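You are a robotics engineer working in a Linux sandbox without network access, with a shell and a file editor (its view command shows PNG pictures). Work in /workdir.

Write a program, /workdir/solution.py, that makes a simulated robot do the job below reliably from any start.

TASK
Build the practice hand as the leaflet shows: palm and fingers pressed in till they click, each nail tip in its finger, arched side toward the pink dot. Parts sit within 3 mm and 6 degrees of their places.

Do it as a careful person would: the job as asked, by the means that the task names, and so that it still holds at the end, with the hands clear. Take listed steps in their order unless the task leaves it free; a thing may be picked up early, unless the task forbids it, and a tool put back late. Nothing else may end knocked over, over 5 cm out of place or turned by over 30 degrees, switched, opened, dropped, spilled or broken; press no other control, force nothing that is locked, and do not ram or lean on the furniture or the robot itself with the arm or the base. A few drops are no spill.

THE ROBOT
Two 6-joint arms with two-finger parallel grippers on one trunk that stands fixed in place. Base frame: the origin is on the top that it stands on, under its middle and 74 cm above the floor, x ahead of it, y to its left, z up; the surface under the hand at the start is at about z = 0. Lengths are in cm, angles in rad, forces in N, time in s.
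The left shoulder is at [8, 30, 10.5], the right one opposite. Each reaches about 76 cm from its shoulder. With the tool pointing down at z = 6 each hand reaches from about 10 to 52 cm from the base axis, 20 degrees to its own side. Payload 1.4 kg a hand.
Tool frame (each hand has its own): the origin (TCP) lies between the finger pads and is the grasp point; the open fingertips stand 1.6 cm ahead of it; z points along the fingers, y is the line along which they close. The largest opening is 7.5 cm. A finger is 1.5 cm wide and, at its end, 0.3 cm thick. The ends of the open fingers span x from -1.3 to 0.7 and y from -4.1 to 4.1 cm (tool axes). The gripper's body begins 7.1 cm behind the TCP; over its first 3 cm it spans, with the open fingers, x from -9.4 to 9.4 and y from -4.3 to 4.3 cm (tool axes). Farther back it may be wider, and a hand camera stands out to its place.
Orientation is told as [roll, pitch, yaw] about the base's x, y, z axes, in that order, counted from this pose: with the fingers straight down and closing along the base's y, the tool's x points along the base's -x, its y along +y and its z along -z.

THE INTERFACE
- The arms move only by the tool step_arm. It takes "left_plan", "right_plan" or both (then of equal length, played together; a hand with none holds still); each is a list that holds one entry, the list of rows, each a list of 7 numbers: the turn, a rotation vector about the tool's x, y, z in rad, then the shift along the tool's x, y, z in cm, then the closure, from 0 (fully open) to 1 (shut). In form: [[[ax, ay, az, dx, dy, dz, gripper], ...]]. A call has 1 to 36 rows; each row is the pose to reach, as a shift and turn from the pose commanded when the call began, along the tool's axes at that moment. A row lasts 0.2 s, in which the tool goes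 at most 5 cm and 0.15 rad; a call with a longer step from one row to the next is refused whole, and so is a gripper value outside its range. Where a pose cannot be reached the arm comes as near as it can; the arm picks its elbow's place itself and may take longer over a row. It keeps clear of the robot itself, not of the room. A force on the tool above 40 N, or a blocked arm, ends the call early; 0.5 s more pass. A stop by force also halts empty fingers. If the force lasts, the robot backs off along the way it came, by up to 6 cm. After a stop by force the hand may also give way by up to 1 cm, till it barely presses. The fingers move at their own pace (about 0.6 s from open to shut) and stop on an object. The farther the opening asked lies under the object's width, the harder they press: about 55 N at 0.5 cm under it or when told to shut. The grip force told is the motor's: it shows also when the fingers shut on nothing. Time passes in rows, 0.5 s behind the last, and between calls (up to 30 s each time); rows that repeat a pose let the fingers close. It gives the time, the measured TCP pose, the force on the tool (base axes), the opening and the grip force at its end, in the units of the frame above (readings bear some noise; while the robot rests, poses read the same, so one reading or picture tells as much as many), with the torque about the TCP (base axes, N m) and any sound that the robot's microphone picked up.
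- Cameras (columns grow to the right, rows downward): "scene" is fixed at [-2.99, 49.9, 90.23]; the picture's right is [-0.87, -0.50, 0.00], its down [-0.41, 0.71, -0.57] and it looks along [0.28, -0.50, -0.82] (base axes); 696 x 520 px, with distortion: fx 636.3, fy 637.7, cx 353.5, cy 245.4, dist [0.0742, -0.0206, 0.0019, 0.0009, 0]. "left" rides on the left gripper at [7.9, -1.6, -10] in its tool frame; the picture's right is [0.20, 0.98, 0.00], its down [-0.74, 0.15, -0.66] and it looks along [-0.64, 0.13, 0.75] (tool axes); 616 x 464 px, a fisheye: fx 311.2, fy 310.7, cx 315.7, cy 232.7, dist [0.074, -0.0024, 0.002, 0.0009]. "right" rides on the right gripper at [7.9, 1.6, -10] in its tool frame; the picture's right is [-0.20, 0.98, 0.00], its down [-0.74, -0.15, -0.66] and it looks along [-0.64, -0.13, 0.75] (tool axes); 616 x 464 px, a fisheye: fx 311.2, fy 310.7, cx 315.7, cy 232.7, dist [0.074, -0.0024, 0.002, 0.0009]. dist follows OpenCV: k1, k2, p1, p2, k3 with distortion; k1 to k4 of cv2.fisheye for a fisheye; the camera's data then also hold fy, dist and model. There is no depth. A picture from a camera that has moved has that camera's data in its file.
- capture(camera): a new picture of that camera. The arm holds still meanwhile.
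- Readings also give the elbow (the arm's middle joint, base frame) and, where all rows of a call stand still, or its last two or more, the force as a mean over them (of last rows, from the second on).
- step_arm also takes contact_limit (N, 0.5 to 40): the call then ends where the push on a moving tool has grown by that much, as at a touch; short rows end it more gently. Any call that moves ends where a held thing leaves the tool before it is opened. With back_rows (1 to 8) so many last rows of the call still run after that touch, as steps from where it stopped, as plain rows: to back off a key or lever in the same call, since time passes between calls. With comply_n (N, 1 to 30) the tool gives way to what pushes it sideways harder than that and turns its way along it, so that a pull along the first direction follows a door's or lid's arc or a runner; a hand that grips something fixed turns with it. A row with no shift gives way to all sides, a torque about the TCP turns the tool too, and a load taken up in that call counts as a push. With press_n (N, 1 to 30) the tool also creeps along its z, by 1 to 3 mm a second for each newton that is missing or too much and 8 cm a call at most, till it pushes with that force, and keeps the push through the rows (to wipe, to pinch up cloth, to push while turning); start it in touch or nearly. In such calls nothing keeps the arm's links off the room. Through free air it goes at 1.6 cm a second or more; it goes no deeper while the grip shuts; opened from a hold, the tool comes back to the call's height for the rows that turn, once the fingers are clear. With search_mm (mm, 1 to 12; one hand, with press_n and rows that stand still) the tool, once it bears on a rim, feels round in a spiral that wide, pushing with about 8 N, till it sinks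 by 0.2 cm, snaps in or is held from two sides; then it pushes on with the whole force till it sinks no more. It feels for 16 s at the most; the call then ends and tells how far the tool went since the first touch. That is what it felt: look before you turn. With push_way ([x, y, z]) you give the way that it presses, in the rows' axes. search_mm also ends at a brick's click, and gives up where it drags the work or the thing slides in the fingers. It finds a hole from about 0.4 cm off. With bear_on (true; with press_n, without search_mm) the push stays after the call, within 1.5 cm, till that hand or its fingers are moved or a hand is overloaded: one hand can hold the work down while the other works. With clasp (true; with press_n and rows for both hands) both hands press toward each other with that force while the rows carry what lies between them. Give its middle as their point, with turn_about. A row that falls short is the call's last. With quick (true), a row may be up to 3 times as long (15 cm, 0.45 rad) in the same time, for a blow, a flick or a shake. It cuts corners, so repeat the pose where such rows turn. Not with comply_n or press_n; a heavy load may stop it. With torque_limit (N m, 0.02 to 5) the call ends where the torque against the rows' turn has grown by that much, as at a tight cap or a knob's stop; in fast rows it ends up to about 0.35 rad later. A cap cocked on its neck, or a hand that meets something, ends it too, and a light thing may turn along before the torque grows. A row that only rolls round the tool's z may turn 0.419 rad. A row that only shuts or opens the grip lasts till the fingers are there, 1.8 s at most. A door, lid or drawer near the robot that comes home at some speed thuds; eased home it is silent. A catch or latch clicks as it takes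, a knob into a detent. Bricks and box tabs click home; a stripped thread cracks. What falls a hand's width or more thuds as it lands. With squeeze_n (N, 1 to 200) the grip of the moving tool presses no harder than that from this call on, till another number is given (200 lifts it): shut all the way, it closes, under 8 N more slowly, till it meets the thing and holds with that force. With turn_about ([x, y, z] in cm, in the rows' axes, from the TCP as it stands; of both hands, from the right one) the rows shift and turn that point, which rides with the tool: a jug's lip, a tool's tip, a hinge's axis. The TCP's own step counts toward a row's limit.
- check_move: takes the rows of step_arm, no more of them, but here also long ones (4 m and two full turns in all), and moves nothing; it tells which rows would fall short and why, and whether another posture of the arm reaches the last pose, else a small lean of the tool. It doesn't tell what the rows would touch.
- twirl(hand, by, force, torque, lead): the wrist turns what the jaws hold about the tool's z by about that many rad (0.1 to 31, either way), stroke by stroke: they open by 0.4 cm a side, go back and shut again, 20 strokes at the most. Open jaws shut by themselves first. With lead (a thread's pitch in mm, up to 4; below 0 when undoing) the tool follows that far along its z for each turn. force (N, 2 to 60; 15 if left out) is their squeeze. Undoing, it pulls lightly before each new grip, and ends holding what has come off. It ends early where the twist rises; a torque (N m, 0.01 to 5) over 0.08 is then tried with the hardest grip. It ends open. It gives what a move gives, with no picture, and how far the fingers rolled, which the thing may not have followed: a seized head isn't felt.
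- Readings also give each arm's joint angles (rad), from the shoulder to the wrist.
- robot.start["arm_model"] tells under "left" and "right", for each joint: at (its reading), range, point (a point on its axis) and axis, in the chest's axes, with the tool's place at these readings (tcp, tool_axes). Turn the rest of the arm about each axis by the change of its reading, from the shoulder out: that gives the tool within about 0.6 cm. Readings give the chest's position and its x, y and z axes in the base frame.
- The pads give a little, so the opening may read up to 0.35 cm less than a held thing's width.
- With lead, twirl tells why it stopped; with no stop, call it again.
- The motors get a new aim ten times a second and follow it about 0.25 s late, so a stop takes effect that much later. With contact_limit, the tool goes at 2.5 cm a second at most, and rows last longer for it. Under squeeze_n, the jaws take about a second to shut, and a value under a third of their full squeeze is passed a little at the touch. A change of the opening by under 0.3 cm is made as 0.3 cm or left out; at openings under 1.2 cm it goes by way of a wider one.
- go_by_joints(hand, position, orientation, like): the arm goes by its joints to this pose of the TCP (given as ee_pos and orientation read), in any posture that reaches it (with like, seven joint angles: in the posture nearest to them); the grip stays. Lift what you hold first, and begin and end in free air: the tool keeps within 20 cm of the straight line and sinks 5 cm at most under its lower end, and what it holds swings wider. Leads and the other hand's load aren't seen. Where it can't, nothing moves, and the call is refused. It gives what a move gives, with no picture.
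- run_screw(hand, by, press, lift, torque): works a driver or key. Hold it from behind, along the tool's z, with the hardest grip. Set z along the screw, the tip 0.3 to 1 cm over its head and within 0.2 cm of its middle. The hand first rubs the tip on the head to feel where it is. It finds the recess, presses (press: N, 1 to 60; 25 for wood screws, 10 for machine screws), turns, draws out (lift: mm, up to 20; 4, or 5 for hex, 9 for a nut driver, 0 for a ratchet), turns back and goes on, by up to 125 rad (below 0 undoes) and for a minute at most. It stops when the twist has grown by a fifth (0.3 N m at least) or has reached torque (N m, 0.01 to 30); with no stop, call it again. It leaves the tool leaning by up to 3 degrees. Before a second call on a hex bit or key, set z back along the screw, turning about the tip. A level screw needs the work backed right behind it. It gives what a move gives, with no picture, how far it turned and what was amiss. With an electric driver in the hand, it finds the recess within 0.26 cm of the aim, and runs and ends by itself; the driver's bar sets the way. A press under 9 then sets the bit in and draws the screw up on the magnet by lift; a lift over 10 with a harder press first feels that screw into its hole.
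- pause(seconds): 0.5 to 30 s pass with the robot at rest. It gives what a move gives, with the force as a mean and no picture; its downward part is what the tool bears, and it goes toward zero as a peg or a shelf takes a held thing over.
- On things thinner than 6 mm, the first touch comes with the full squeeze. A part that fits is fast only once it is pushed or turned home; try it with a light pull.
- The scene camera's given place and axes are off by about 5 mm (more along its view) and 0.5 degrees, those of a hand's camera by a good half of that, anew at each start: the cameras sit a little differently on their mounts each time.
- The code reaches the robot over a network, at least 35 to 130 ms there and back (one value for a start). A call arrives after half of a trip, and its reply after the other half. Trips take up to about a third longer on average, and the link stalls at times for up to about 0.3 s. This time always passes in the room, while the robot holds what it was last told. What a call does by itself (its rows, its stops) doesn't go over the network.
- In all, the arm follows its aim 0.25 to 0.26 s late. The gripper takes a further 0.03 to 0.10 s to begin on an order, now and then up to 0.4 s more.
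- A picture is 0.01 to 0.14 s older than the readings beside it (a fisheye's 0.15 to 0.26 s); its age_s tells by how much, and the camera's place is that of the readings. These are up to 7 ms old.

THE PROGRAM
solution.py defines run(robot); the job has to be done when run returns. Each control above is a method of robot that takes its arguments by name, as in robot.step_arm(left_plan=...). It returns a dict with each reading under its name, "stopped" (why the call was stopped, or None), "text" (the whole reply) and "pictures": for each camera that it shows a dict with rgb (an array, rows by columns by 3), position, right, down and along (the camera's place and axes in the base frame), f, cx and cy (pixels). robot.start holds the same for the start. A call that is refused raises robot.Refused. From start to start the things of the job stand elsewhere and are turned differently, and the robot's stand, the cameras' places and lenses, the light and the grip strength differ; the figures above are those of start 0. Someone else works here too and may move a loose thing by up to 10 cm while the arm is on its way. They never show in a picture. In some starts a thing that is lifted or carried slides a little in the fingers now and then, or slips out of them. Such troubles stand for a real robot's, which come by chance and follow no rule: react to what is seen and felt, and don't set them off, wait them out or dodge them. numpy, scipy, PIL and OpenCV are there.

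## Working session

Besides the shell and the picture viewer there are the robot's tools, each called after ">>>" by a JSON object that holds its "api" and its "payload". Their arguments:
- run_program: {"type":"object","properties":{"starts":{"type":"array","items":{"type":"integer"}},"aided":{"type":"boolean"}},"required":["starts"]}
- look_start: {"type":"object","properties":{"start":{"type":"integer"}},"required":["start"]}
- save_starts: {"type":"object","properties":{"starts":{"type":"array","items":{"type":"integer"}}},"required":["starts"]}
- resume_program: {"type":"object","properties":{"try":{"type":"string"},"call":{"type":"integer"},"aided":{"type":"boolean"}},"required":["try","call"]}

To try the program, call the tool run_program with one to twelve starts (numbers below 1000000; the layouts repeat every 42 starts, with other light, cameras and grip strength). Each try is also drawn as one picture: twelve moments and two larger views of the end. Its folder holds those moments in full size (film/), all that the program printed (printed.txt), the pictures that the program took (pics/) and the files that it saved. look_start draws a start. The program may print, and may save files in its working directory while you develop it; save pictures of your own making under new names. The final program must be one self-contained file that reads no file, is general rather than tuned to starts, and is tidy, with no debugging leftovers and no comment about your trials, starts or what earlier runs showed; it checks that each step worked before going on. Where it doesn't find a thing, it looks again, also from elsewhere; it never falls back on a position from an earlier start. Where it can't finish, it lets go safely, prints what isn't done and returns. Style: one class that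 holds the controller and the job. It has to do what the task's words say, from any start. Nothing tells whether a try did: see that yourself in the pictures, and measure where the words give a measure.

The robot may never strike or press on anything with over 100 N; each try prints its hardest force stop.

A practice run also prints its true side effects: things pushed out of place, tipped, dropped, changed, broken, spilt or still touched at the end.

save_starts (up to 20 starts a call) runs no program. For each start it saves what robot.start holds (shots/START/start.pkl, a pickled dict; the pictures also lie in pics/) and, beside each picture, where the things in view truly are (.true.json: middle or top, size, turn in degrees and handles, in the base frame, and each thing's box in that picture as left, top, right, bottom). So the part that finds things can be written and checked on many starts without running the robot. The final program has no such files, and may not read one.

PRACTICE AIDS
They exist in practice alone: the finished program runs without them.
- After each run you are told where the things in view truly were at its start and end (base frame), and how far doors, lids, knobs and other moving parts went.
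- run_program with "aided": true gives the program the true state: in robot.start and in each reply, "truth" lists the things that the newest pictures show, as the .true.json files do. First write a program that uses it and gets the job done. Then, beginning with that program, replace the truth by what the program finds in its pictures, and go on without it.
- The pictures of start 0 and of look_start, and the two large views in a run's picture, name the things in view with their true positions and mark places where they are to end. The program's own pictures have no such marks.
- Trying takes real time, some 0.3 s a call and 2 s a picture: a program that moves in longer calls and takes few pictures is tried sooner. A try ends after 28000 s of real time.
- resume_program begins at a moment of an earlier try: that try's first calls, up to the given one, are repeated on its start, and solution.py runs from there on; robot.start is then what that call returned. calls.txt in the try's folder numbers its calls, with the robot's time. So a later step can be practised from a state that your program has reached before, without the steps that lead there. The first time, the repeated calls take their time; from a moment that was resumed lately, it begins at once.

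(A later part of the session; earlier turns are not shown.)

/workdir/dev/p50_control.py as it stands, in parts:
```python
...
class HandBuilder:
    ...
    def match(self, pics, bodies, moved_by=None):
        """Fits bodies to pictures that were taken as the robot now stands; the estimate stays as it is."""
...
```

>>> {"api": "run_program", "payload": {"starts": [210,211,213,216,219,222,225,228], "aided": true}}

```text
start 210: the program ran to its end; ended at 1193 s after 581 calls; force stops 0; side effects: none; picture: runs/048_start210/film.png
truly, at the start (base frame, cm): wrist cuff middle [35.6, 35.4, 0.5], turned -117.0 degrees; wrist piece middle [53.6, 34.1, 1.5], turned 43.0 degrees; yellow nail tip middle [18.4, -3.9, 2.2], turned -92.0 degrees; purple nail tip middle [17.8, -17.5, 2.2], turned -92.0 degrees; teal nail tip middle [18.2, -7.3, 2.2], turned -92.0 degrees; blue nail tip middle [17.9, -14.1, 2.2], turned -92.0 degrees; red nail tip middle [18.1, -10.7, 2.2], turned -92.0 degrees; palm middle [21.9, 19.9, 1.7], turned -116.0 degrees; long finger middle [38.9, -19.7, 5.3], turned -103.0 degrees; medium finger middle [41.7, -7.5, 4.8], turned -103.0 degrees; medium finger middle [39.9, -15.7, 4.8], turned -103.0 degrees; short finger middle [21.5, 8.3, 0.9], turned -76.0 degrees; thumb middle [34.0, -32.4, 0.9], turned -21.0 degrees; finger rack middle [40.8, -11.6, 0.9], turned -103.0 degrees; hand stand middle [36.0, 10.0, 3.8], turned -90.0 degrees; practice hand leaflet middle [61.5, -7.4, 13.3], turned -88.0 degrees
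truly, at the end (base frame, cm): wrist cuff middle [35.6, 35.4, 0.5], turned -117.0 degrees; wrist piece middle [53.6, 34.1, 1.5], turned 43.0 degrees; yellow nail tip middle [38.7, -10.5, 0.2], turned -11.0 degrees; purple nail tip middle [42.3, -7.4, 8.4], turned -102.0 degrees; teal nail tip middle [40.6, -15.7, 8.4], turned -102.0 degrees; blue nail tip middle [18.0, -14.0, 2.2], turned -92.0 degrees; red nail tip middle [18.1, -10.7, 2.2], turned -92.0 degrees; palm middle [21.9, 19.9, 1.7], turned -116.0 degrees; long finger middle [39.9, -19.9, 5.3], turned -103.0 degrees; medium finger middle [42.5, -7.5, 4.8], turned -102.0 degrees; medium finger middle [40.9, -15.7, 4.8], turned -102.0 degrees; thumb middle [34.0, -32.4, 0.9], turned -21.0 degrees
END teal nail True [40.6, -15.7, 8.4] 0.0 0 t 1192.5

start 211: the program ran to its end; ended at 402 s after 213 calls; force stops 0; side effects: none; picture: runs/048_start211/film.png
truly, at the start (base frame, cm): wrist cuff middle [47.4, 7.4, 0.5], turned 66.0 degrees; wrist piece middle [42.4, 28.6, 1.5], turned 21.0 degrees; yellow nail tip middle [29.1, -11.0, 2.2], turned -85.0 degrees; purple nail tip middle [30.4, -24.5, 2.2], turned -85.0 degrees; teal nail tip middle [29.4, -14.3, 2.2], turned -85.0 degrees; blue nail tip middle [30.1, -21.1, 2.2], turned -85.0 degrees; red nail tip middle [29.7, -17.7, 2.2], turned -85.0 degrees; palm middle [18.5, -3.5, 1.7], turned -30.0 degrees; long finger middle [40.9, -25.4, 5.3], turned -98.0 degrees; medium finger middle [42.7, -12.9, 4.8], turned -98.0 degrees; medium finger middle [41.5, -21.2, 4.8], turned -98.0 degrees; short finger middle [49.7, -18.3, 0.9], turned 159.0 degrees; thumb middle [30.9, 27.3, 0.9], turned 23.0 degrees; finger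 rack middle [42.1, -17.1, 0.9], turned -98.0 degrees; tip rack middle [29.7, -17.7, 0.7], turned -85.0 degrees; hand stand middle [36.0, 5.0, 3.8], turned -90.0 degrees
truly, at the end (base frame, cm): wrist cuff middle [47.4, 7.4, 0.5], turned 66.0 degrees; wrist piece middle [42.4, 28.6, 1.5], turned 21.0 degrees; yellow nail tip middle [29.1, -11.0, 2.2], turned -85.0 degrees; purple nail tip middle [36.4, -13.1, 0.2], turned -130.0 degrees; teal nail tip middle [29.4, -14.3, 2.2], turned -85.0 degrees; blue nail tip middle [30.1, -21.1, 2.2], turned -85.0 degrees; red nail tip middle [29.8, -17.7, 2.2], turned -85.0 degrees; palm middle [18.5, -3.5, 1.7], turned -30.0 degrees; long finger middle [40.9, -25.4, 5.3], turned -98.0 degrees; medium finger middle [42.7, -12.9, 4.8], turned -98.0 degrees; medium finger middle [41.5, -21.2, 4.8], turned -98.0 degrees; short finger middle [49.7, -18.3, 0.9], turned 159.0 degrees; thumb middle [30.9, 27.3, 0.9], turned 23.0 degrees; finger rack middle [42.1, -17.1, 0.9], turned -98.0 degrees; tip rack middle [29.8, -17.7, 0.7], turned -85.0 degrees; hand stand middle [36.0, 5.0, 3.8], turned -90.0 degrees
AttributeError: 'NoneType' object has no attribute 'T'

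start 213: the program ran to its end; ended at 995 s after 516 calls; force stops 0; side effects: none; picture: runs/048_start213/film.png
truly, at the start (base frame, cm): wrist cuff middle [22.5, 25.0, 0.5], turned 179.0 degrees; wrist piece middle [48.0, 8.5, 1.5], turned 176.0 degrees; yellow nail tip middle [30.5, -16.0, 2.2], turned -113.0 degrees; purple nail tip middle [25.3, -28.5, 2.2], turned -113.0 degrees; teal nail tip middle [29.2, -19.1, 2.2], turned -113.0 degrees; blue nail tip middle [26.6, -25.4, 2.2], turned -113.0 degrees; red nail tip middle [27.9, -22.2, 2.2], turned -113.0 degrees; palm middle [45.3, 30.4, 1.7], turned 107.0 degrees; long finger middle [43.1, -28.0, 5.3], turned -79.0 degrees; medium finger middle [40.7, -15.6, 4.8], turned -79.0 degrees; medium finger middle [42.3, -23.9, 4.8], turned -79.0 degrees; short finger middle [46.9, 4.0, 0.9], turned 70.0 degrees; thumb middle [34.7, 24.3, 0.9], turned -87.0 degrees; finger rack middle [41.5, -19.7, 0.9], turned -79.0 degrees; tip rack middle [27.9, -22.2, 0.7], turned -113.0 degrees; practice hand leaflet middle [60.5, -27.1, 13.3], turned -96.0 degrees
truly, at the end (base frame, cm): wrist cuff middle [22.5, 25.0, 0.5], turned 179.0 degrees; wrist piece middle [48.0, 8.5, 1.5], turned 176.0 degrees; yellow nail tip middle [42.9, -28.0, 9.5], turned -82.0 degrees; purple nail tip middle [37.8, -17.1, 0.2], turned 4.0 degrees; teal nail tip middle [42.1, -23.9, 8.4], turned -80.0 degrees; blue nail tip middle [26.6, -25.3, 2.2], turned -113.0 degrees; red nail tip middle [28.0, -22.2, 2.2], turned -113.0 degrees; palm middle [45.3, 30.4, 1.7], turned 107.0 degrees; long finger middle [43.2, -28.0, 5.3], turned -82.0 degrees; medium finger middle [40.8, -15.6, 4.8], turned -79.0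 degrees; medium finger middle [42.4, -23.8, 4.8], turned -80.0 degrees; thumb middle [34.7, 24.3, 0.9], turned -87.0 degrees; tip rack middle [27.9, -22.2, 0.7], turned -113.0 degrees; finger rack middle [41.6, -19.7, 0.9], turned -79.0 degrees; practice hand leaflet middle [60.5, -27.1, 13.3], turned -96.0 degrees
END teal nail True [42.1, -23.9, 8.4] -1.0 0 t 994.9

start 216: the program ran to its end; ended at 1171 s after 644 calls; force stops 0; side effects: none; picture: runs/048_start216/film.png
truly, at the start (base frame, cm): wrist cuff middle [24.4, -1.1, 0.5], turned 25.0 degrees; wrist piece middle [21.0, 32.6, 1.5], turned 61.0 degrees; yellow nail tip middle [25.1, -14.4, 2.2], turned -84.0 degrees; purple nail tip middle [26.6, -27.9, 2.2], turned -84.0 degrees; teal nail tip middle [25.4, -17.7, 2.2], turned -84.0 degrees; blue nail tip middle [26.2, -24.5, 2.2], turned -84.0 degrees; red nail tip middle [25.8, -21.1, 2.2], turned -84.0 degrees; palm middle [49.4, 29.5, 1.7], turned 114.0 degrees; long finger middle [41.5, -25.8, 5.3], turned -79.0 degrees; medium finger middle [39.1, -13.4, 4.8], turned -79.0 degrees; medium finger middle [40.7, -21.7, 4.8], turned -79.0 degrees; short finger middle [47.0, 9.5, 0.9], turned -94.0 degrees; thumb middle [51.1, -1.2, 0.9], turned 66.0 degrees; finger rack middle [39.9, -17.6, 0.9], turned -79.0 degrees; tip rack middle [25.8, -21.1, 0.7], turned -84.0 degrees; practice hand leaflet middle [60.9, -27.8, 13.3], turned -78.0 degrees
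truly, at the end (base frame, cm): wrist cuff middle [24.4, -1.1, 0.5], turned 25.0 degrees; wrist piece middle [21.0, 32.6, 1.5], turned 61.0 degrees; yellow nail tip middle [41.3, -25.9, 9.5], turned -78.0 degrees; purple nail tip middle [39.0, -13.4, 8.4], turned -79.0 degrees; teal nail tip middle [40.6, -21.7, 8.4], turned -79.0 degrees; blue nail tip middle [26.3, -24.5, 2.2], turned -83.0 degrees; red nail tip middle [25.9, -21.1, 2.2], turned -85.0 degrees; palm middle [49.4, 29.5, 1.7], turned 114.0 degrees; long finger middle [41.6, -25.8, 5.3], turned -78.0 degrees; medium finger middle [39.2, -13.3, 4.8], turned -79.0 degrees; medium finger middle [40.9, -21.7, 4.8], turned -79.0 degrees; tip rack middle [25.7, -21.1, 0.7], turned -83.0 degrees; practice hand leaflet middle [60.9, -27.8, 13.3], turned -78.0 degrees; finger rack middle [40.0, -17.5, 0.9], turned -79.0 degrees
END teal nail True [40.6, -21.7, 8.4] 0.0 0 t 1170.8

start 219: the program ran to its end; ended at 1717 s after 810 calls; force stops 0; side effects: none; picture: runs/048_start219/film.png
truly, at the start (base frame, cm): wrist cuff middle [9.1, -7.8, 0.5], turned 13.0 degrees; wrist piece middle [17.3, 12.2, 1.5], turned 130.0 degrees; yellow nail tip middle [19.3, -9.9, 2.2], turned -89.0 degrees; teal nail tip middle [19.4, -13.3, 2.2], turned -89.0 degrees; blue nail tip middle [19.6, -20.1, 2.2], turned -89.0 degrees; red nail tip middle [19.5, -16.7, 2.2], turned -89.0 degrees; palm middle [34.7, 23.6, 1.7], turned 171.0 degrees; long finger middle [29.1, -33.6, 5.3], turned -98.0 degrees; medium finger middle [30.8, -21.1, 4.8], turned -98.0 degrees; medium finger middle [29.7, -29.5, 4.8], turned -98.0 degrees; short finger middle [2.5, -16.3, 0.9], turned -107.0 degrees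; thumb middle [36.8, 4.1, 0.9], turned -177.0 degrees; practice hand leaflet middle [51.7, -31.3, 13.3], turned -76.0 degrees; finger rack middle [30.2, -25.3, 0.9], turned -98.0 degrees; tip rack middle [19.5, -16.7, 0.7], turned -89.0 degrees; hand stand middle [26.0, 0.0, 3.8], turned -90.0 degrees
truly, at the end (base frame, cm): wrist cuff middle [9.1, -7.8, 0.5], turned 13.0 degrees; wrist piece middle [17.3, 12.2, 1.5], turned 130.0 degrees; yellow nail tip middle [24.4, -15.1, 0.2], turned 15.0 degrees; purple nail tip middle [30.6, -21.1, 8.4], turned -91.0 degrees; teal nail tip middle [26.5, -28.4, 0.2], turned -19.0 degrees; blue nail tip middle [19.6, -20.0, 2.2], turned -89.0 degrees; red nail tip middle [19.5, -16.6, 2.2], turned -89.0 degrees; long finger middle [29.2, -33.7, 5.3], turned -97.0 degrees; medium finger middle [30.9, -21.1, 4.8], turned -91.0 degrees; medium finger middle [29.8, -29.4, 4.8], turned -100.0 degrees; short finger middle [2.5, -16.3, 0.9], turned -107.0 degrees; thumb middle [36.8, 4.1, 0.9], turned -177.0 degrees; finger rack middle [30.3, -25.3, 0.9], turned -98.0 degrees; tip rack middle [19.5, -16.6, 0.7], turned -89.0 degrees; practice hand leaflet middle [51.7, -31.3, 13.3], turned -76.0 degrees; hand stand middle [26.0, 0.0, 3.8], turned -90.0 degrees
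AttributeError: 'NoneType' object has no attribute 'T'

start 222: the program ran to its end; ended at 791 s after 450 calls; force stops 0; side effects: none; picture: runs/048_start222/film.png
truly, at the start (base frame, cm): wrist cuff middle [49.0, 11.0, 0.5], turned 153.0 degrees; wrist piece middle [36.5, 18.9, 1.5], turned 90.0 degrees; yellow nail tip middle [14.7, -5.3, 2.2], turned -55.0 degrees; purple nail tip middle [22.5, -16.5, 2.2], turned -55.0 degrees; teal nail tip middle [16.6, -8.1, 2.2], turned -55.0 degrees; blue nail tip middle [20.5, -13.7, 2.2], turned -55.0 degrees; red nail tip middle [18.6, -10.9, 2.2], turned -55.0 degrees; palm middle [21.2, 27.7, 1.7], turned -179.0 degrees; long finger middle [44.5, -24.0, 5.3], turned -86.0 degrees; medium finger middle [43.5, -11.4, 4.8], turned -86.0 degrees; medium finger middle [44.2, -19.8, 4.8], turned -86.0 degrees; short finger middle [33.5, -14.6, 0.9], turned -134.0 degrees; thumb middle [23.8, 7.4, 0.9], turned 175.0 degrees; finger rack middle [43.9, -15.6, 0.9], turned -86.0 degrees; practice hand leaflet middle [61.3, -28.6, 13.3], turned -94.0 degrees; hand stand middle [36.0, 5.0, 3.8], turned -90.0 degrees
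truly, at the end (base frame, cm): wrist cuff middle [49.0, 11.0, 0.5], turned 153.0 degrees; wrist piece middle [36.5, 18.9, 1.5], turned 90.0 degrees; yellow nail tip middle [40.9, -23.5, 0.2], turned -160.0 degrees; purple nail tip middle [43.4, -11.3, 8.4], turned -86.0 degrees; teal nail tip middle [16.6, -8.2, 2.2], turned -55.0 degrees; blue nail tip middle [20.5, -13.8, 2.2], turned -55.0 degrees; red nail tip middle [18.5, -11.0, 2.2], turned -55.0 degrees; palm middle [21.2, 27.7, 1.7], turned -179.0 degrees; long finger middle [44.6, -23.9, 5.3], turned -87.0 degrees; medium finger middle [43.6, -11.3, 4.8], turned -86.0 degrees; medium finger middle [44.2, -19.8, 4.8], turned -86.0 degrees; short finger middle [33.5, -14.6, 0.9], turned -134.0 degrees; thumb middle [23.8, 7.4, 0.9], turned 175.0 degrees; finger rack middle [43.9, -15.6, 0.9], turned -86.0 degrees; practice hand leaflet middle [61.3, -28.6, 13.3], turned -94.0 degrees; tip rack middle [18.5, -11.0, 0.7], turned -55.0 degrees
AttributeError: 'NoneType' object has no attribute 'T'

start 225: the program ran to its end; ended at 1194 s after 674 calls; force stops 0; side effects: none; picture: runs/048_start225/film.png
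truly, at the start (base frame, cm): wrist cuff middle [28.3, 30.0, 0.5], turned -157.0 degrees; wrist piece middle [23.1, 12.9, 1.5], turned -176.0 degrees; yellow nail tip middle [30.9, -0.6, 2.2], turned -90.0 degrees; purple nail tip middle [31.0, -14.2, 2.2], turned -90.0 degrees; teal nail tip middle [30.9, -4.0, 2.2], turned -90.0 degrees; blue nail tip middle [31.0, -10.8, 2.2], turned -90.0 degrees; red nail tip middle [31.0, -7.4, 2.2], turned -90.0 degrees; palm middle [40.8, 46.0, 1.7], turned -144.0 degrees; long finger middle [43.7, -17.4, 5.3], turned -70.0 degrees; medium finger middle [39.4, -5.5, 4.8], turned -70.0 degrees; medium finger middle [42.3, -13.4, 4.8], turned -70.0 degrees; short finger middle [20.4, 4.0, 0.9], turned 94.0 degrees; thumb middle [25.3, -22.0, 0.9], turned 77.0 degrees; hand stand middle [36.0, 15.0, 3.8], turned -90.0 degrees; finger rack middle [40.8, -9.5, 0.9], turned -70.0 degrees; practice hand leaflet middle [62.6, -19.7, 13.3], turned -77.0 degrees
truly, at the end (base frame, cm): wrist cuff middle [28.3, 30.0, 0.5], turned -157.0 degrees; wrist piece middle [23.1, 12.9, 1.5], turned -176.0 degrees; yellow nail tip middle [43.5, -17.5, 9.5], turned -68.0 degrees; purple nail tip middle [39.2, -5.6, 8.4], turned -67.0 degrees; teal nail tip middle [42.0, -13.4, 8.4], turned -72.0 degrees; blue nail tip middle [30.9, -10.8, 2.2], turned -90.0 degrees; red nail tip middle [30.9, -7.4, 2.2], turned -90.0 degrees; palm middle [40.8, 46.0, 1.7], turned -144.0 degrees; long finger middle [43.8, -17.4, 5.3], turned -68.0 degrees; medium finger middle [39.4, -5.5, 4.8], turned -67.0 degrees; medium finger middle [42.3, -13.3, 4.8], turned -72.0 degrees; short finger middle [20.4, 4.0, 0.9], turned 94.0 degrees; thumb middle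 [25.3, -22.0, 0.9], turned 77.0 degrees; hand stand middle [36.0, 15.0, 3.8], turned -90.0 degrees
END teal nail True [42.0, -13.4, 8.4] -2.0 0 t 1194.0

start 228: the program ran to its end; ended at 1113 s after 624 calls; force stops 0; side effects: none; picture: runs/048_start228/film.png
truly, at the start (base frame, cm): wrist cuff middle [43.2, 8.2, 0.5], turned 86.0 degrees; wrist piece middle [54.4, 4.9, 1.5], turned -1.0 degrees; yellow nail tip middle [30.0, -16.2, 2.2], turned -86.0 degrees; purple nail tip middle [31.0, -29.7, 2.2], turned -86.0 degrees; teal nail tip middle [30.3, -19.6, 2.2], turned -86.0 degrees; blue nail tip middle [30.8, -26.3, 2.2], turned -86.0 degrees; red nail tip middle [30.5, -22.9, 2.2], turned -86.0 degrees; palm middle [29.5, 25.7, 1.7], turned -106.0 degrees; long finger middle [44.1, -38.6, 5.3], turned -68.0 degrees; medium finger middle [39.5, -26.9, 4.8], turned -68.0 degrees; medium finger middle [42.6, -34.7, 4.8], turned -68.0 degrees; short finger middle [17.2, -10.2, 0.9], turned -28.0 degrees; thumb middle [23.7, 5.3, 0.9], turned -115.0 degrees; finger rack middle [41.0, -30.8, 0.9], turned -68.0 degrees; tip rack middle [30.5, -22.9, 0.7], turned -86.0 degrees; practice hand leaflet middle [61.2, -36.0, 13.3], turned -86.0 degrees
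truly, at the end (base frame, cm): wrist cuff middle [43.2, 8.2, 0.5], turned 86.0 degrees; wrist piece middle [54.4, 4.9, 1.5], turned -1.0 degrees; yellow nail tip middle [44.1, -38.7, 9.5], turned -66.0 degrees; purple nail tip middle [39.3, -26.9, 8.4], turned -67.0 degrees; teal nail tip middle [42.5, -34.8, 8.4], turned -68.0 degrees; blue nail tip middle [30.8, -26.3, 2.2], turned -85.0 degrees; red nail tip middle [30.5, -23.0, 2.2], turned -85.0 degrees; long finger middle [44.3, -38.6, 5.3], turned -66.0 degrees; medium finger middle [39.6, -26.9, 4.8], turned -67.0 degrees; medium finger middle [42.7, -34.7, 4.8], turned -68.0 degrees; short finger middle [17.2, -10.2, 0.9], turned -28.0 degrees; thumb middle [23.7, 5.3, 0.9], turned -115.0 degrees; finger rack middle [41.1, -30.8, 0.9], turned -68.0 degrees; tip rack middle [30.5, -23.0, 0.7], turned -85.0 degrees; practice hand leaflet middle [61.2, -36.0, 13.3], turned -86.0 degrees
END teal nail True [42.5, -34.8, 8.4] 0.0 0 t 1112.6
```

```bash
cd /workdir/runs; cat > ../dev/be.py <<'E'
import glob,re,sys,collections
import numpy as np
R=[]
for d in sorted(glob.glob(f'/workdir/runs/{sys.argv[1]}_start*/log.txt')):
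    for l in open(d):
        m=re.match(r'RES (\w+) ([\d.]+) tilt (\d) dy (\S+) dr (\S+) (\w+) (.*)',l)
        if m: R.append((float(m[2])>0.5,int(m[3]),float(m[4]),float(m[5]),m[6]=='True',[float(x) for x in re.findall(r'-?\d+\.\d+',m[7])],d.split('/')[-2][-3:]+m[1]))
for e in(0,1):
  for t in(0,1):
    print('edge' if e else 'face','tilt',t,end=': ')
    for lo,hi in((-2.1,-1.3),(-1.3,-0.5),(-0.5,0.5),(0.5,1.3),(1.3,2.1)):
        r=[x for x in R if x[0]==e and x[1]==t and lo<=x[2]<hi]; print('[%.1f,%.1f) %d/%d'%(lo,hi,sum(x[4] for x in r),len(r)),end='  ')
    print()
for x in R:
    if not x[4] and x[2]>-1.3: print(x)
E
python ../dev/be.py 048; for n in 210 211 213 219 222; do echo == $n; grep -n "slipped\|Error\|nail: " 048_start$n/log.txt | cut -c1-150 | head; done
```

```text
face tilt 0: [-2.1,-1.3) 2/11  [-1.3,-0.5) 10/18  [-0.5,0.5) 11/12  [0.5,1.3) 13/13  [1.3,2.1) 7/9  
face tilt 1: [-2.1,-1.3) 1/11  [-1.3,-0.5) 11/18  [-0.5,0.5) 11/12  [0.5,1.3) 11/13  [1.3,2.1) 5/9  
edge tilt 0: [-2.1,-1.3) 4/7  [-1.3,-0.5) 7/18  [-0.5,0.5) 11/13  [0.5,1.3) 7/8  [1.3,2.1) 5/6  
edge tilt 1: [-2.1,-1.3) 3/6  [-1.3,-0.5) 10/16  [-0.5,0.5) 10/12  [0.5,1.3) 7/8  [1.3,2.1) 3/6  
(False, 0, -1.2, 0.1, False, [0.7, -1.4, 0.5, 0.5, 0.4, -0.4], '210purple')
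(False, 1, -1.2, 0.1, False, [0.3, -0.4, 0.8, 3.6, 0.9, -0.3], '210purple')
(False, 1, 1.7, -2.5, False, [1.5, 0.5, 0.9, -0.1, 0.5, 1.4], '210purple')
(True, 0, -0.1, 1.7, False, [-0.8, 8.5, 0.3, -3.7, -5.8, -2.5], '210yellow')
(False, 1, 0.9, 0.6, False, [-2.3, 4.9, 0.2, 4.2, 0.8, -0.3], '210teal')
(True, 1, -0.7, -1.0, False, [-0.7, -0.8, 0.1, -6.5, -0.1, -0.3], '211purple')
(True, 0, -0.1, 1.2, False, [-1.0, -0.4, 0.6, -6.5, 0.9, -0.2], '211purple')
(True, 0, 1.2, 1.9, False, [0.3, 5.7, 0.8, -5.8, -1.8, -0.1], '213purple')
(True, 1, 1.9, 0.4, False, [-0.9, 4.1, 3.8, 1.8, 0.7, -0.4], '213teal')
(True, 0, -1.1, 1.3, False, [1.5, 2.3, -1.0, -7.9, -0.4, 0.2], '213teal')
(True, 1, -1.1, 1.3, False, [0.5, 6.4, 0.9, -0.9, -0.8, 0.9], '213teal')
(True, 0, -1.1, -1.6, False, [-0.2, 7.7, 1.0, -1.5, 0.2, -0.1], '213teal')
(False, 1, -1.1, -2.8, False, [-0.4, -1.7, 0.2, 0.7, 0.6, 0.2], '216purple')
(False, 0, 0.2, 0.7, False, [1.9, -0.3, 0.3, 0.9, -1.0, -0.2], '216purple')
(False, 0, -0.6, -0.2, False, [-0.2, -1.0, 0.1, -0.2, -0.1, 0.1], '216purple')
(False, 1, -0.0, -0.9, False, [4.0, -0.4, 0.7, 2.0, -0.9, -0.1], '216teal')
(False, 0, -0.9, 0.5, False, [-0.2, -2.2, 0.4, 0.9, -0.3, -0.3], '216teal')
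(False, 1, -0.9, 0.5, False, [1.3, -1.1, 0.6, 3.8, -0.2, -0.4], '216teal')
(True, 0, -1.1, 1.6, False, [1.8, -1.9, -0.1, -6.9, -0.3, -0.3], '219purple')
(True, 0, -1.2, -2.4, False, [-0.2, -0.7, 1.0, -7.0, -0.7, 1.6], '219purple')
(False, 0, 1.6, -2.6, False, [9.7, 2.0, 4.2, -2.0, -2.3, -0.4], '219yellow')
(True, 1, 0.3, 1.0, False, [-1.7, 6.6, 1.3, -3.5, -2.5, -2.2], '219teal')
(True, 0, -0.9, -0.0, False, [0.3, 3.7, -0.6, -4.6, -2.0, -0.2], '219teal')
(False, 0, -1.0, -2.5, False, [0.5, -1.9, 0.0, -2.5, 0.2, 0.0], '222purple')
(False, 1, -1.0, -2.5, False, [1.5, -0.8, 0.2, 1.0, -0.6, 0.1], '222purple')
(False, 0, -0.8, 0.5, False, [0.1, -1.0, -0.2, 0.9, 0.5, 0.2], '222purple')
(False, 0, -0.9, 0.6, False, [1.5, -1.3, 0.1, 1.0, -0.4, -0.3], '222purple')
(False, 1, -0.9, 0.6, False, [0.1, -0.4, 0.2, 4.0, 0.0, 0.4], '222purple')
(False, 0, -1.0, -0.7, False, [0.3, -0.9, 0.2, -0.1, 0.2, 0.4], '222purple')
(True, 0, -1.0, -2.5, False, [0.2, 5.8, -0.0, -1.1, 0.1, 0.0], '222yellow')
(True, 1, -1.0, -2.5, False, [-0.4, 10.8, 0.6, 2.5, -0.1, -0.4], '222yellow')
(True, 1, -0.8, 0.5, False, [0.8, 5.3, 1.3, 4.4, 0.3, -0.0], '222yellow')
(True, 1, -0.9, 0.6, False, [0.3, 7.3, -0.1, 2.5, -0.7, -0.7], '222yellow')
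(True, 0, -1.0, -0.7, False, [-0.5, 3.8, 0.1, -1.3, 0.1, -0.3], '222yellow')
(True, 1, 1.3, 1.2, False, [-0.7, 9.9, 1.5, -5.0, -0.6, -0.3], '225purple')
(True, 0, 1.6, 1.6, False, [0.3, 2.7, 3.2, 1.6, 0.1, -0.2], '225purple')
(False, 1, 1.7, -0.3, False, [3.5, 2.7, 2.3, 2.4, 1.0, 0.5], '225yellow')
(False, 0, 1.6, 1.6, False, [4.0, 2.6, 2.8, 2.2, -1.8, 0.2], '225yellow')
(False, 1, 1.6, 1.6, False, [4.2, 3.3, 2.3, 4.8, -0.3, -0.2], '225yellow')
(False, 1, -0.8, -2.5, False, [1.0, -0.4, -2.8, 0.6, -0.2, 0.5], '225yellow')
(True, 1, 0.3, -2.7, False, [0.1, 3.3, 2.5, 0.5, 0.2, -0.1], '225teal')
(True, 1, 1.7, 0.5, False, [-0.2, 13.7, 0.5, 5.8, -0.1, -0.5], '225teal')
(True, 0, -0.7, -1.6, False, [1.1, 1.2, -0.3, -8.7, 0.4, -0.6], '225teal')
(False, 1, -0.7, 0.5, False, [-0.3, -1.3, -0.3, 3.1, -0.0, -0.1], '228purple')
(False, 0, -0.9, 2.0, False, [-5.5, -0.6, -0.7, 2.0, 2.0, 0.9], '228purple')
(False, 1, 1.2, 2.0, False, [-1.8, 11.7, 0.8, 7.2, 1.3, -0.2], '228purple')
(True, 0, -0.7, 0.5, False, [-0.8, 0.2, 0.2, -5.7, 1.0, 0.0], '228yellow')
(True, 0, -0.9, 2.0, False, [0.8, 5.7, 0.4, -6.1, -0.3, 0.8], '228yellow')
(True, 1, -0.9, 2.0, False, [7.1, 9.0, 2.0, 6.6, -1.6, -0.3], '228yellow')
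(True, 0, -0.6, -2.0, False, [6.5, 8.4, 1.7, -0.1, -1.7, 0.0], '228yellow')
(True, 1, 1.2, 2.0, False, [2.1, 7.4, -0.5, 5.3, -0.9, 0.7], '228yellow')
(False, 1, 1.8, -2.6, False, [-0.1, 3.0, 3.7, 0.2, -1.1, 0.6], '228teal')
== 210
91:== checkpoint purple nail: call 285 t=572
104:yellow nail: the yellow nail slipped out of the right hand
105:yellow nail: the yellow nail doesn't show in its place
124:yellow nail: the yellow nail is the other way round
127:yellow nail: the yellow nail is the other way round
137:yellow nail: no way to take the yellow nail
138:yellow nail: no way to take the yellow nail
139:yellow nail: no way to take the yellow nail
140:yellow nail: no way to take the yellow nail
141:== checkpoint yellow nail: call 398 t=843
== 211
60:purple nail: the purple nail slipped out of the right hand
61:purple nail: the purple nail doesn't show in its place
93:AttributeError: 'NoneType' object has no attribute 'T'
== 213
42:purple nail: the purple nail slipped out of the right hand
43:purple nail: the purple nail doesn't show in its place
48:purple nail: no way to take the purple nail
49:purple nail: no way to take the purple nail
50:purple nail: no way to take the purple nail
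51:purple nail: no way to take the purple nail
52:purple nail: no way to take the purple nail
53:== checkpoint purple nail: call 149 t=288
108:== checkpoint yellow nail: call 330 t=638
163:== checkpoint teal nail: call 514 t=991
== 219
82:== checkpoint purple nail: call 269 t=508
130:yellow nail: the yellow nail doesn't show in its place
131:yellow nail: the yellow nail doesn't show in its place
141:yellow nail: the yellow nail is the other way round
158:yellow nail: the jaws didn't close on the yellow nail
165:yellow nail: the jaws didn't close on the yellow nail
179:yellow nail: the yellow nail slipped out of the left hand
198:yellow nail: the yellow nail is the other way round
213:yellow nail: the yellow nail is the other way round
238:yellow nail: the yellow nail is the other way round
== 222
38:purple nail: the purple nail doesn't go into its place
86:== checkpoint purple nail: call 283 t=489
131:yellow nail: the yellow nail slipped out of the right hand
132:yellow nail: the yellow nail doesn't show in its place
164:AttributeError: 'NoneType' object has no attribute 'T'
```

```bash
cd /workdir/runs; sed -n 87,132p 048_start222/log.txt | cut -c1-150; sed -n 1,30p 048_start213/log.txt | tail -0; awk '/pick yellow/{f=1} f' 048_start228/log.txt | cut -c1-150 | head -50
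```

```text
   TRUE purple nail 197,76,-115/4/0 stand [36.0, 5.0] -90.0
END purple nail True [43.3, -11.4, 8.4] 0.0 0 t 494.1
pick yellow nail right 3.8 tool z [ 0.     0.342 -0.94 ] y [-1.  0.  0.]
   close_in miss 2.2 [ 1.016  0.668 -0.492]
   close_in miss 0 [-0.264 -0.609  1.422]
   grasp width 0.95 1.0
   jam [440. 396.]
held 0.8 False
   peck 0 miss ( -0.3   0.7  -0.0|-0.1  0.1  0.1) off (  1.1  -1.0   4.0| 0.3  0.0 -0.1)
   peck 1 miss ( -0.2   7.7   5.6| 0.3  0.2  0.2) off (  0.7   5.0  -0.6|-9.1 -0.1 -0.1)
RES yellow 1.00 tilt 0 dy -1.6 dr -2.0 False (  0.7   5.0  -0.6|-9.1 -0.1 -0.1)
   peck 0 miss (  0.0   1.1  -0.7| 0.2 -0.1 -0.0) off ( -0.0  -3.6   3.3|-0.9 -0.5 -1.3)
   peck 1 miss (  0.1   6.1   7.2|-0.2  0.3 -0.1) off (  0.2   7.2   1.0| 2.5  0.3 -0.2)
RES yellow 1.00 tilt 1 dy -1.6 dr -2.0 False (  0.2   7.2   1.0| 2.5  0.3 -0.2)
   peck 0 miss (  0.1   0.3  -1.0|-0.3 -0.3 -0.1) off (  0.1  -2.5   2.8|-1.0 -0.7 -0.8)
   peck 1 miss ( -0.1   4.4   6.5|-0.7  0.2  0.2) off (  0.2   5.8  -0.0|-1.1  0.1  0.0)
RES yellow 1.00 tilt 0 dy -1.0 dr -2.5 False (  0.2   5.8  -0.0|-1.1  0.1  0.0)
   peck 0 miss (  0.6   1.5  -0.1|-0.1  0.1 -0.1) off (  0.4  -1.4   4.1| 2.4 -0.1 -0.2)
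   peck 1 miss ( -0.8  10.0   6.7|-0.1  0.1 -0.0) off ( -0.4  10.8   0.6| 2.5 -0.1 -0.4)
RES yellow 1.00 tilt 1 dy -1.0 dr -2.5 False ( -0.4  10.8   0.6| 2.5 -0.1 -0.4)
   peck 0 miss ( -0.1   0.7  -0.5| 0.2 -0.0 -0.0) off (  0.6  -2.3   3.5| 0.3  0.0 -1.5)
   peck 1 miss (  0.1  -1.5   0.8| 2.2 -0.2 -0.1) off (  0.0  -0.1  -5.7| 2.3  0.1 -0.2)
RES yellow 1.00 tilt 0 dy -1.7 dr 2.4 True (  0.0  -0.1  -5.7| 2.3  0.1 -0.2)
   peck 0 miss ( -0.0   0.9   0.2| 0.0  0.4  0.1) off (  0.2  -1.6   4.1| 3.2  0.3  0.7)
   peck 1 miss (  0.2  -2.7   0.9| 1.9  0.2 -0.2) off ( -0.2  -1.7  -5.7| 4.2  0.1 -0.6)
RES yellow 1.00 tilt 1 dy -1.7 dr 2.4 True ( -0.2  -1.7  -5.7| 4.2  0.1 -0.6)
   peck 0 miss (  0.2   0.6   0.1| 0.3 -0.1 -0.0) off (  0.8  -1.5   4.1| 0.7 -0.1 -0.3)
   peck 1 miss (  0.1  -0.9   0.2| 0.6 -0.0 -0.0) off ( -0.2  -1.3  -6.5|-2.6  0.1 -0.4)
RES yellow 1.00 tilt 0 dy -0.8 dr 0.5 True ( -0.2  -1.3  -6.5|-2.6  0.1 -0.4)
   peck 0 miss ( -0.2   0.8   0.7| 0.2 -0.2 -0.0) off ( -0.5   0.2   5.4| 5.9 -0.9  0.4)
   peck 1 miss ( -0.1   5.3   2.3| 1.8  0.2  0.1) off (  0.2   6.0  -4.0| 4.8  0.3  0.0)
RES yellow 1.00 tilt 1 dy -0.8 dr 0.5 False (  0.8   5.3   1.3| 4.4  0.3 -0.0)
   peck 0 miss (  0.4   0.6  -0.3| 0.2 -0.2  0.2) off (  0.1  -2.1   3.7|-0.7 -0.2 -0.8)
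   peck 1 miss (  0.2   0.0   0.7| 0.5  0.0 -0.2) off (  0.0   1.2  -5.7| 0.4  0.0 -0.3)
RES yellow 1.00 tilt 0 dy -0.9 dr 0.6 True (  0.0   1.2  -5.7| 0.4  0.0 -0.3)
   peck 0 miss (  0.5   1.6   0.0| 0.4 -0.1 -0.0) off (  0.3  -1.0   4.0| 3.0 -0.1 -0.0)
   peck 1 miss ( -0.7   6.9   6.3| 2.4  0.0 -0.0) off (  0.3   7.3  -0.1| 2.5 -0.7 -0.7)
RES yellow 1.00 tilt 1 dy -0.9 dr 0.6 False (  0.3   7.3  -0.1| 2.5 -0.7 -0.7)
   peck 0 miss ( -0.0   0.3   0.1|-0.0  0.1  0.1) off ( -0.2  -4.0   4.1|-3.7  0.3 -0.7)
   peck 1 miss ( -0.3   3.6   6.4| 0.6  0.3  0.1) off ( -0.5   3.8   0.1|-1.3  0.1 -0.3)
RES yellow 1.00 tilt 0 dy -1.0 dr -0.7 False ( -0.5   3.8   0.1|-1.3  0.1 -0.3)
   peck 0 miss (  3.0   1.6   4.7| 0.6 -0.4  0.2) off (  2.9  -1.1   9.0| 4.3 -0.4 -1.7)
   peck 1 miss ( -0.1   1.1   1.1| 0.3  0.3  0.0) off ( -0.3  -1.4   5.0| 3.6  0.2 -1.1)
      ! 430 step_arm stopped in row 17 (right hand): the held thing left the tool; the commanded pose is now the measured one {'heard': 'thud', 'stopp
yellow nail: the yellow nail slipped out of the right hand
yellow nail: the yellow nail doesn't show in its place
pick yellow nail right 3.8 tool z [ 0.     0.342 -0.94 ] y [-1.  0.  0.]
   close_in miss 2.2 [ 1.258  0.684 -0.012]
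   close_in miss 0 [-0.608  0.587 -0.156]
   grasp width 0.94 1.0
   jam [439. 373.]
held 0.7 False
   peck 0 miss ( -0.3  -0.3   0.2|-0.1  0.0 -0.1) off (  0.1  -2.9   4.6|-0.2  0.2 -0.8)
   peck 1 miss ( -0.8  -0.1   0.6|-3.0  0.0 -0.2) off ( -0.7   0.8  -6.4|-2.3  0.7 -1.1)
RES yellow 1.00 tilt 0 dy 0.1 dr -2.7 True ( -0.7   0.8  -6.4|-2.3  0.7 -1.1)
   peck 0 miss ( -1.8  -0.0  -0.6|-0.2  0.3  0.1) off ( -1.4  -2.0   4.0| 3.3  0.0 -0.6)
   peck 1 miss (  1.2  -1.2  -1.1|-3.1  0.2 -0.2) off (  0.4   0.7  -7.7| 0.2  0.4 -0.5)
RES yellow 1.00 tilt 1 dy 0.1 dr -2.7 True (  0.4   0.7  -7.7| 0.2  0.4 -0.5)
   peck 0 miss ( -0.7  -0.5  -0.9|-0.4  0.1 -0.1) off ( -0.7  -3.6   3.1|-0.6  0.1 -0.6)
   peck 1 miss ( -1.1   0.2   0.5|-2.2  0.1  0.1) off ( -0.8   0.6  -6.5|-2.7  0.9 -0.8)
RES yellow 1.00 tilt 0 dy -0.4 dr -2.3 True ( -0.8   0.6  -6.5|-2.7  0.9 -0.8)
   peck 0 miss ( -0.5  -0.4  -0.9|-0.3 -0.1 -0.2) off ( -0.6  -1.7   3.5| 3.5 -0.1  0.8)
   peck 1 miss (  0.6  -0.7   1.8|-2.2  0.2  0.1) off (  0.2   0.8  -4.7| 0.7  0.1 -0.3)
RES yellow 1.00 tilt 1 dy -0.4 dr -2.3 True (  0.2   0.8  -4.7| 0.7  0.1 -0.3)
   peck 0 miss ( -1.1   1.0   2.3| 0.2 -0.2  0.2) off ( -1.5  -1.7   6.0| 0.2  0.0  0.1)
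   peck 1 miss (  0.5   2.6   5.9| 1.4 -0.2 -0.1) off ( -0.8   0.2   0.2|-5.7  1.0  0.0)
RES yellow 1.00 tilt 0 dy -0.7 dr 0.5 False ( -0.8   0.2   0.2|-5.7  1.0  0.0)
   peck 0 miss ( -1.5   0.6   0.2|-0.2 -0.1  0.2) off ( -0.9  -1.9   4.2| 2.0 -0.3 -0.4)
   peck 1 miss ( -0.5  -0.5   1.4| 0.6 -0.0 -0.0) off ( -0.5   1.0  -5.2| 3.4  0.2 -0.5)
RES yellow 1.00 tilt 1 dy -0.7 dr 0.5 True ( -0.5   1.0  -5.2| 3.4  0.2 -0.5)
   peck 0 miss ( -1.1   0.3   0.8|-0.0 -0.2  0.3) off ( -1.4  -2.2   4.9|-0.6 -0.3  0.2)
   peck 1 miss (  1.3   9.1   6.2| 4.2 -0.2  0.5) off (  0.8   5.7   0.4|-6.1 -0.3  0.8)
RES yellow 1.00 tilt 0 dy -0.9 dr 2.0 False (  0.8   5.7   0.4|-6.1 -0.3  0.8)
   peck 0 miss ( -1.0  -0.8   1.2|-0.0  0.2 -0.2) off ( -0.5  -4.6   4.8|-1.7  0.2 -1.6)
   peck 1 miss (  7.2   7.9   8.0| 4.0 -1.5  0.0) off (  7.1   9.0   2.0| 6.6 -1.6 -0.3)
RES yellow 1.00 tilt 1 dy -0.9 dr 2.0 False (  7.1   9.0   2.0| 6.6 -1.6 -0.3)
   peck 0 miss ( -0.7  -0.8   1.5|-0.1  0.2  0.2) off ( -0.5  -4.3   5.4|-2.9  0.5 -1.5)
   peck 1 miss (  6.7   7.0   8.0|-0.2 -1.6 -0.1) off (  6.5   8.4   1.7|-0.1 -1.7  0.0)
RES yellow 1.00 tilt 0 dy -0.6 dr -2.0 False (  6.5   8.4   1.7|-0.1 -1.7  0.0)
   peck 0 miss ( -1.2   0.1   1.2|-0.0 -0.3  0.3) off ( -1.4  -3.1   5.3| 1.2 -0.5  0.1)
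   peck 1 miss (  0.0   0.1   1.2|-2.0 -0.2  0.0) off ( -0.1   0.1  -5.3|-2.0 -0.3  0.9)
RES yellow 1.00 tilt 1 dy -0.6 dr -2.0 True ( -0.1   0.1  -5.3|-2.0 -0.3  0.9)
   peck 0 miss (  0.2   0.3   1.8| 0.2  0.0  0.1) off (  0.3  -2.0   5.9| 1.4 -0.0 -0.1)
   peck 1 miss ( -0.5   0.0  -0.8| 1.8  0.0 -0.1) off ( -0.0   1.6  -7.4| 1.9 -0.2 -0.4)
RES yellow 1.00 tilt 0 dy 1.2 dr 2.0 True ( -0.0   1.6  -7.4| 1.9 -0.2 -0.4)
   peck 0 miss ( -1.5   0.5   1.0|-0.2 -0.1  0.3) off ( -2.0  -1.8   5.3| 2.8  0.1 -0.1)
   peck 1 miss (  2.3   6.5   6.4| 3.4 -0.8  0.6) off (  2.1   7.4  -0.5| 5.3 -0.9  0.7)
RES yellow 1.00 tilt 1 dy 1.2 dr 2.0 False (  2.1   7.4  -0.5| 5.3 -0.9  0.7)
   peck 0 miss ( -0.4   0.4   0.9|-0.0 -0.2 -0.0) off ( -0.5  -1.8   5.5| 3.4 -0.3 -0.1)
   peck 1 miss (  0.2   0.6   1.9| 0.1 -0.4  0.1) off (  0.1   1.1  -4.8| 2.1 -0.3 -0.2)
   down (  0.7  -0.1  -0.4| 0.4 -0.2 -0.4)
   released (  0.3  -0.3  -0.3|-0.2  0.0  1.2) []
   push right 0.8 [ 0.224  0.5   -0.837] [-0.966  0.    -0.259]
   close_in miss 2.2 [-0.357  0.56  -1.487]
   close_in miss 0 [-0.496 -0.117  0.253]
   tamp 0.3 [-0.245 -1.75  -0.12 ]
```

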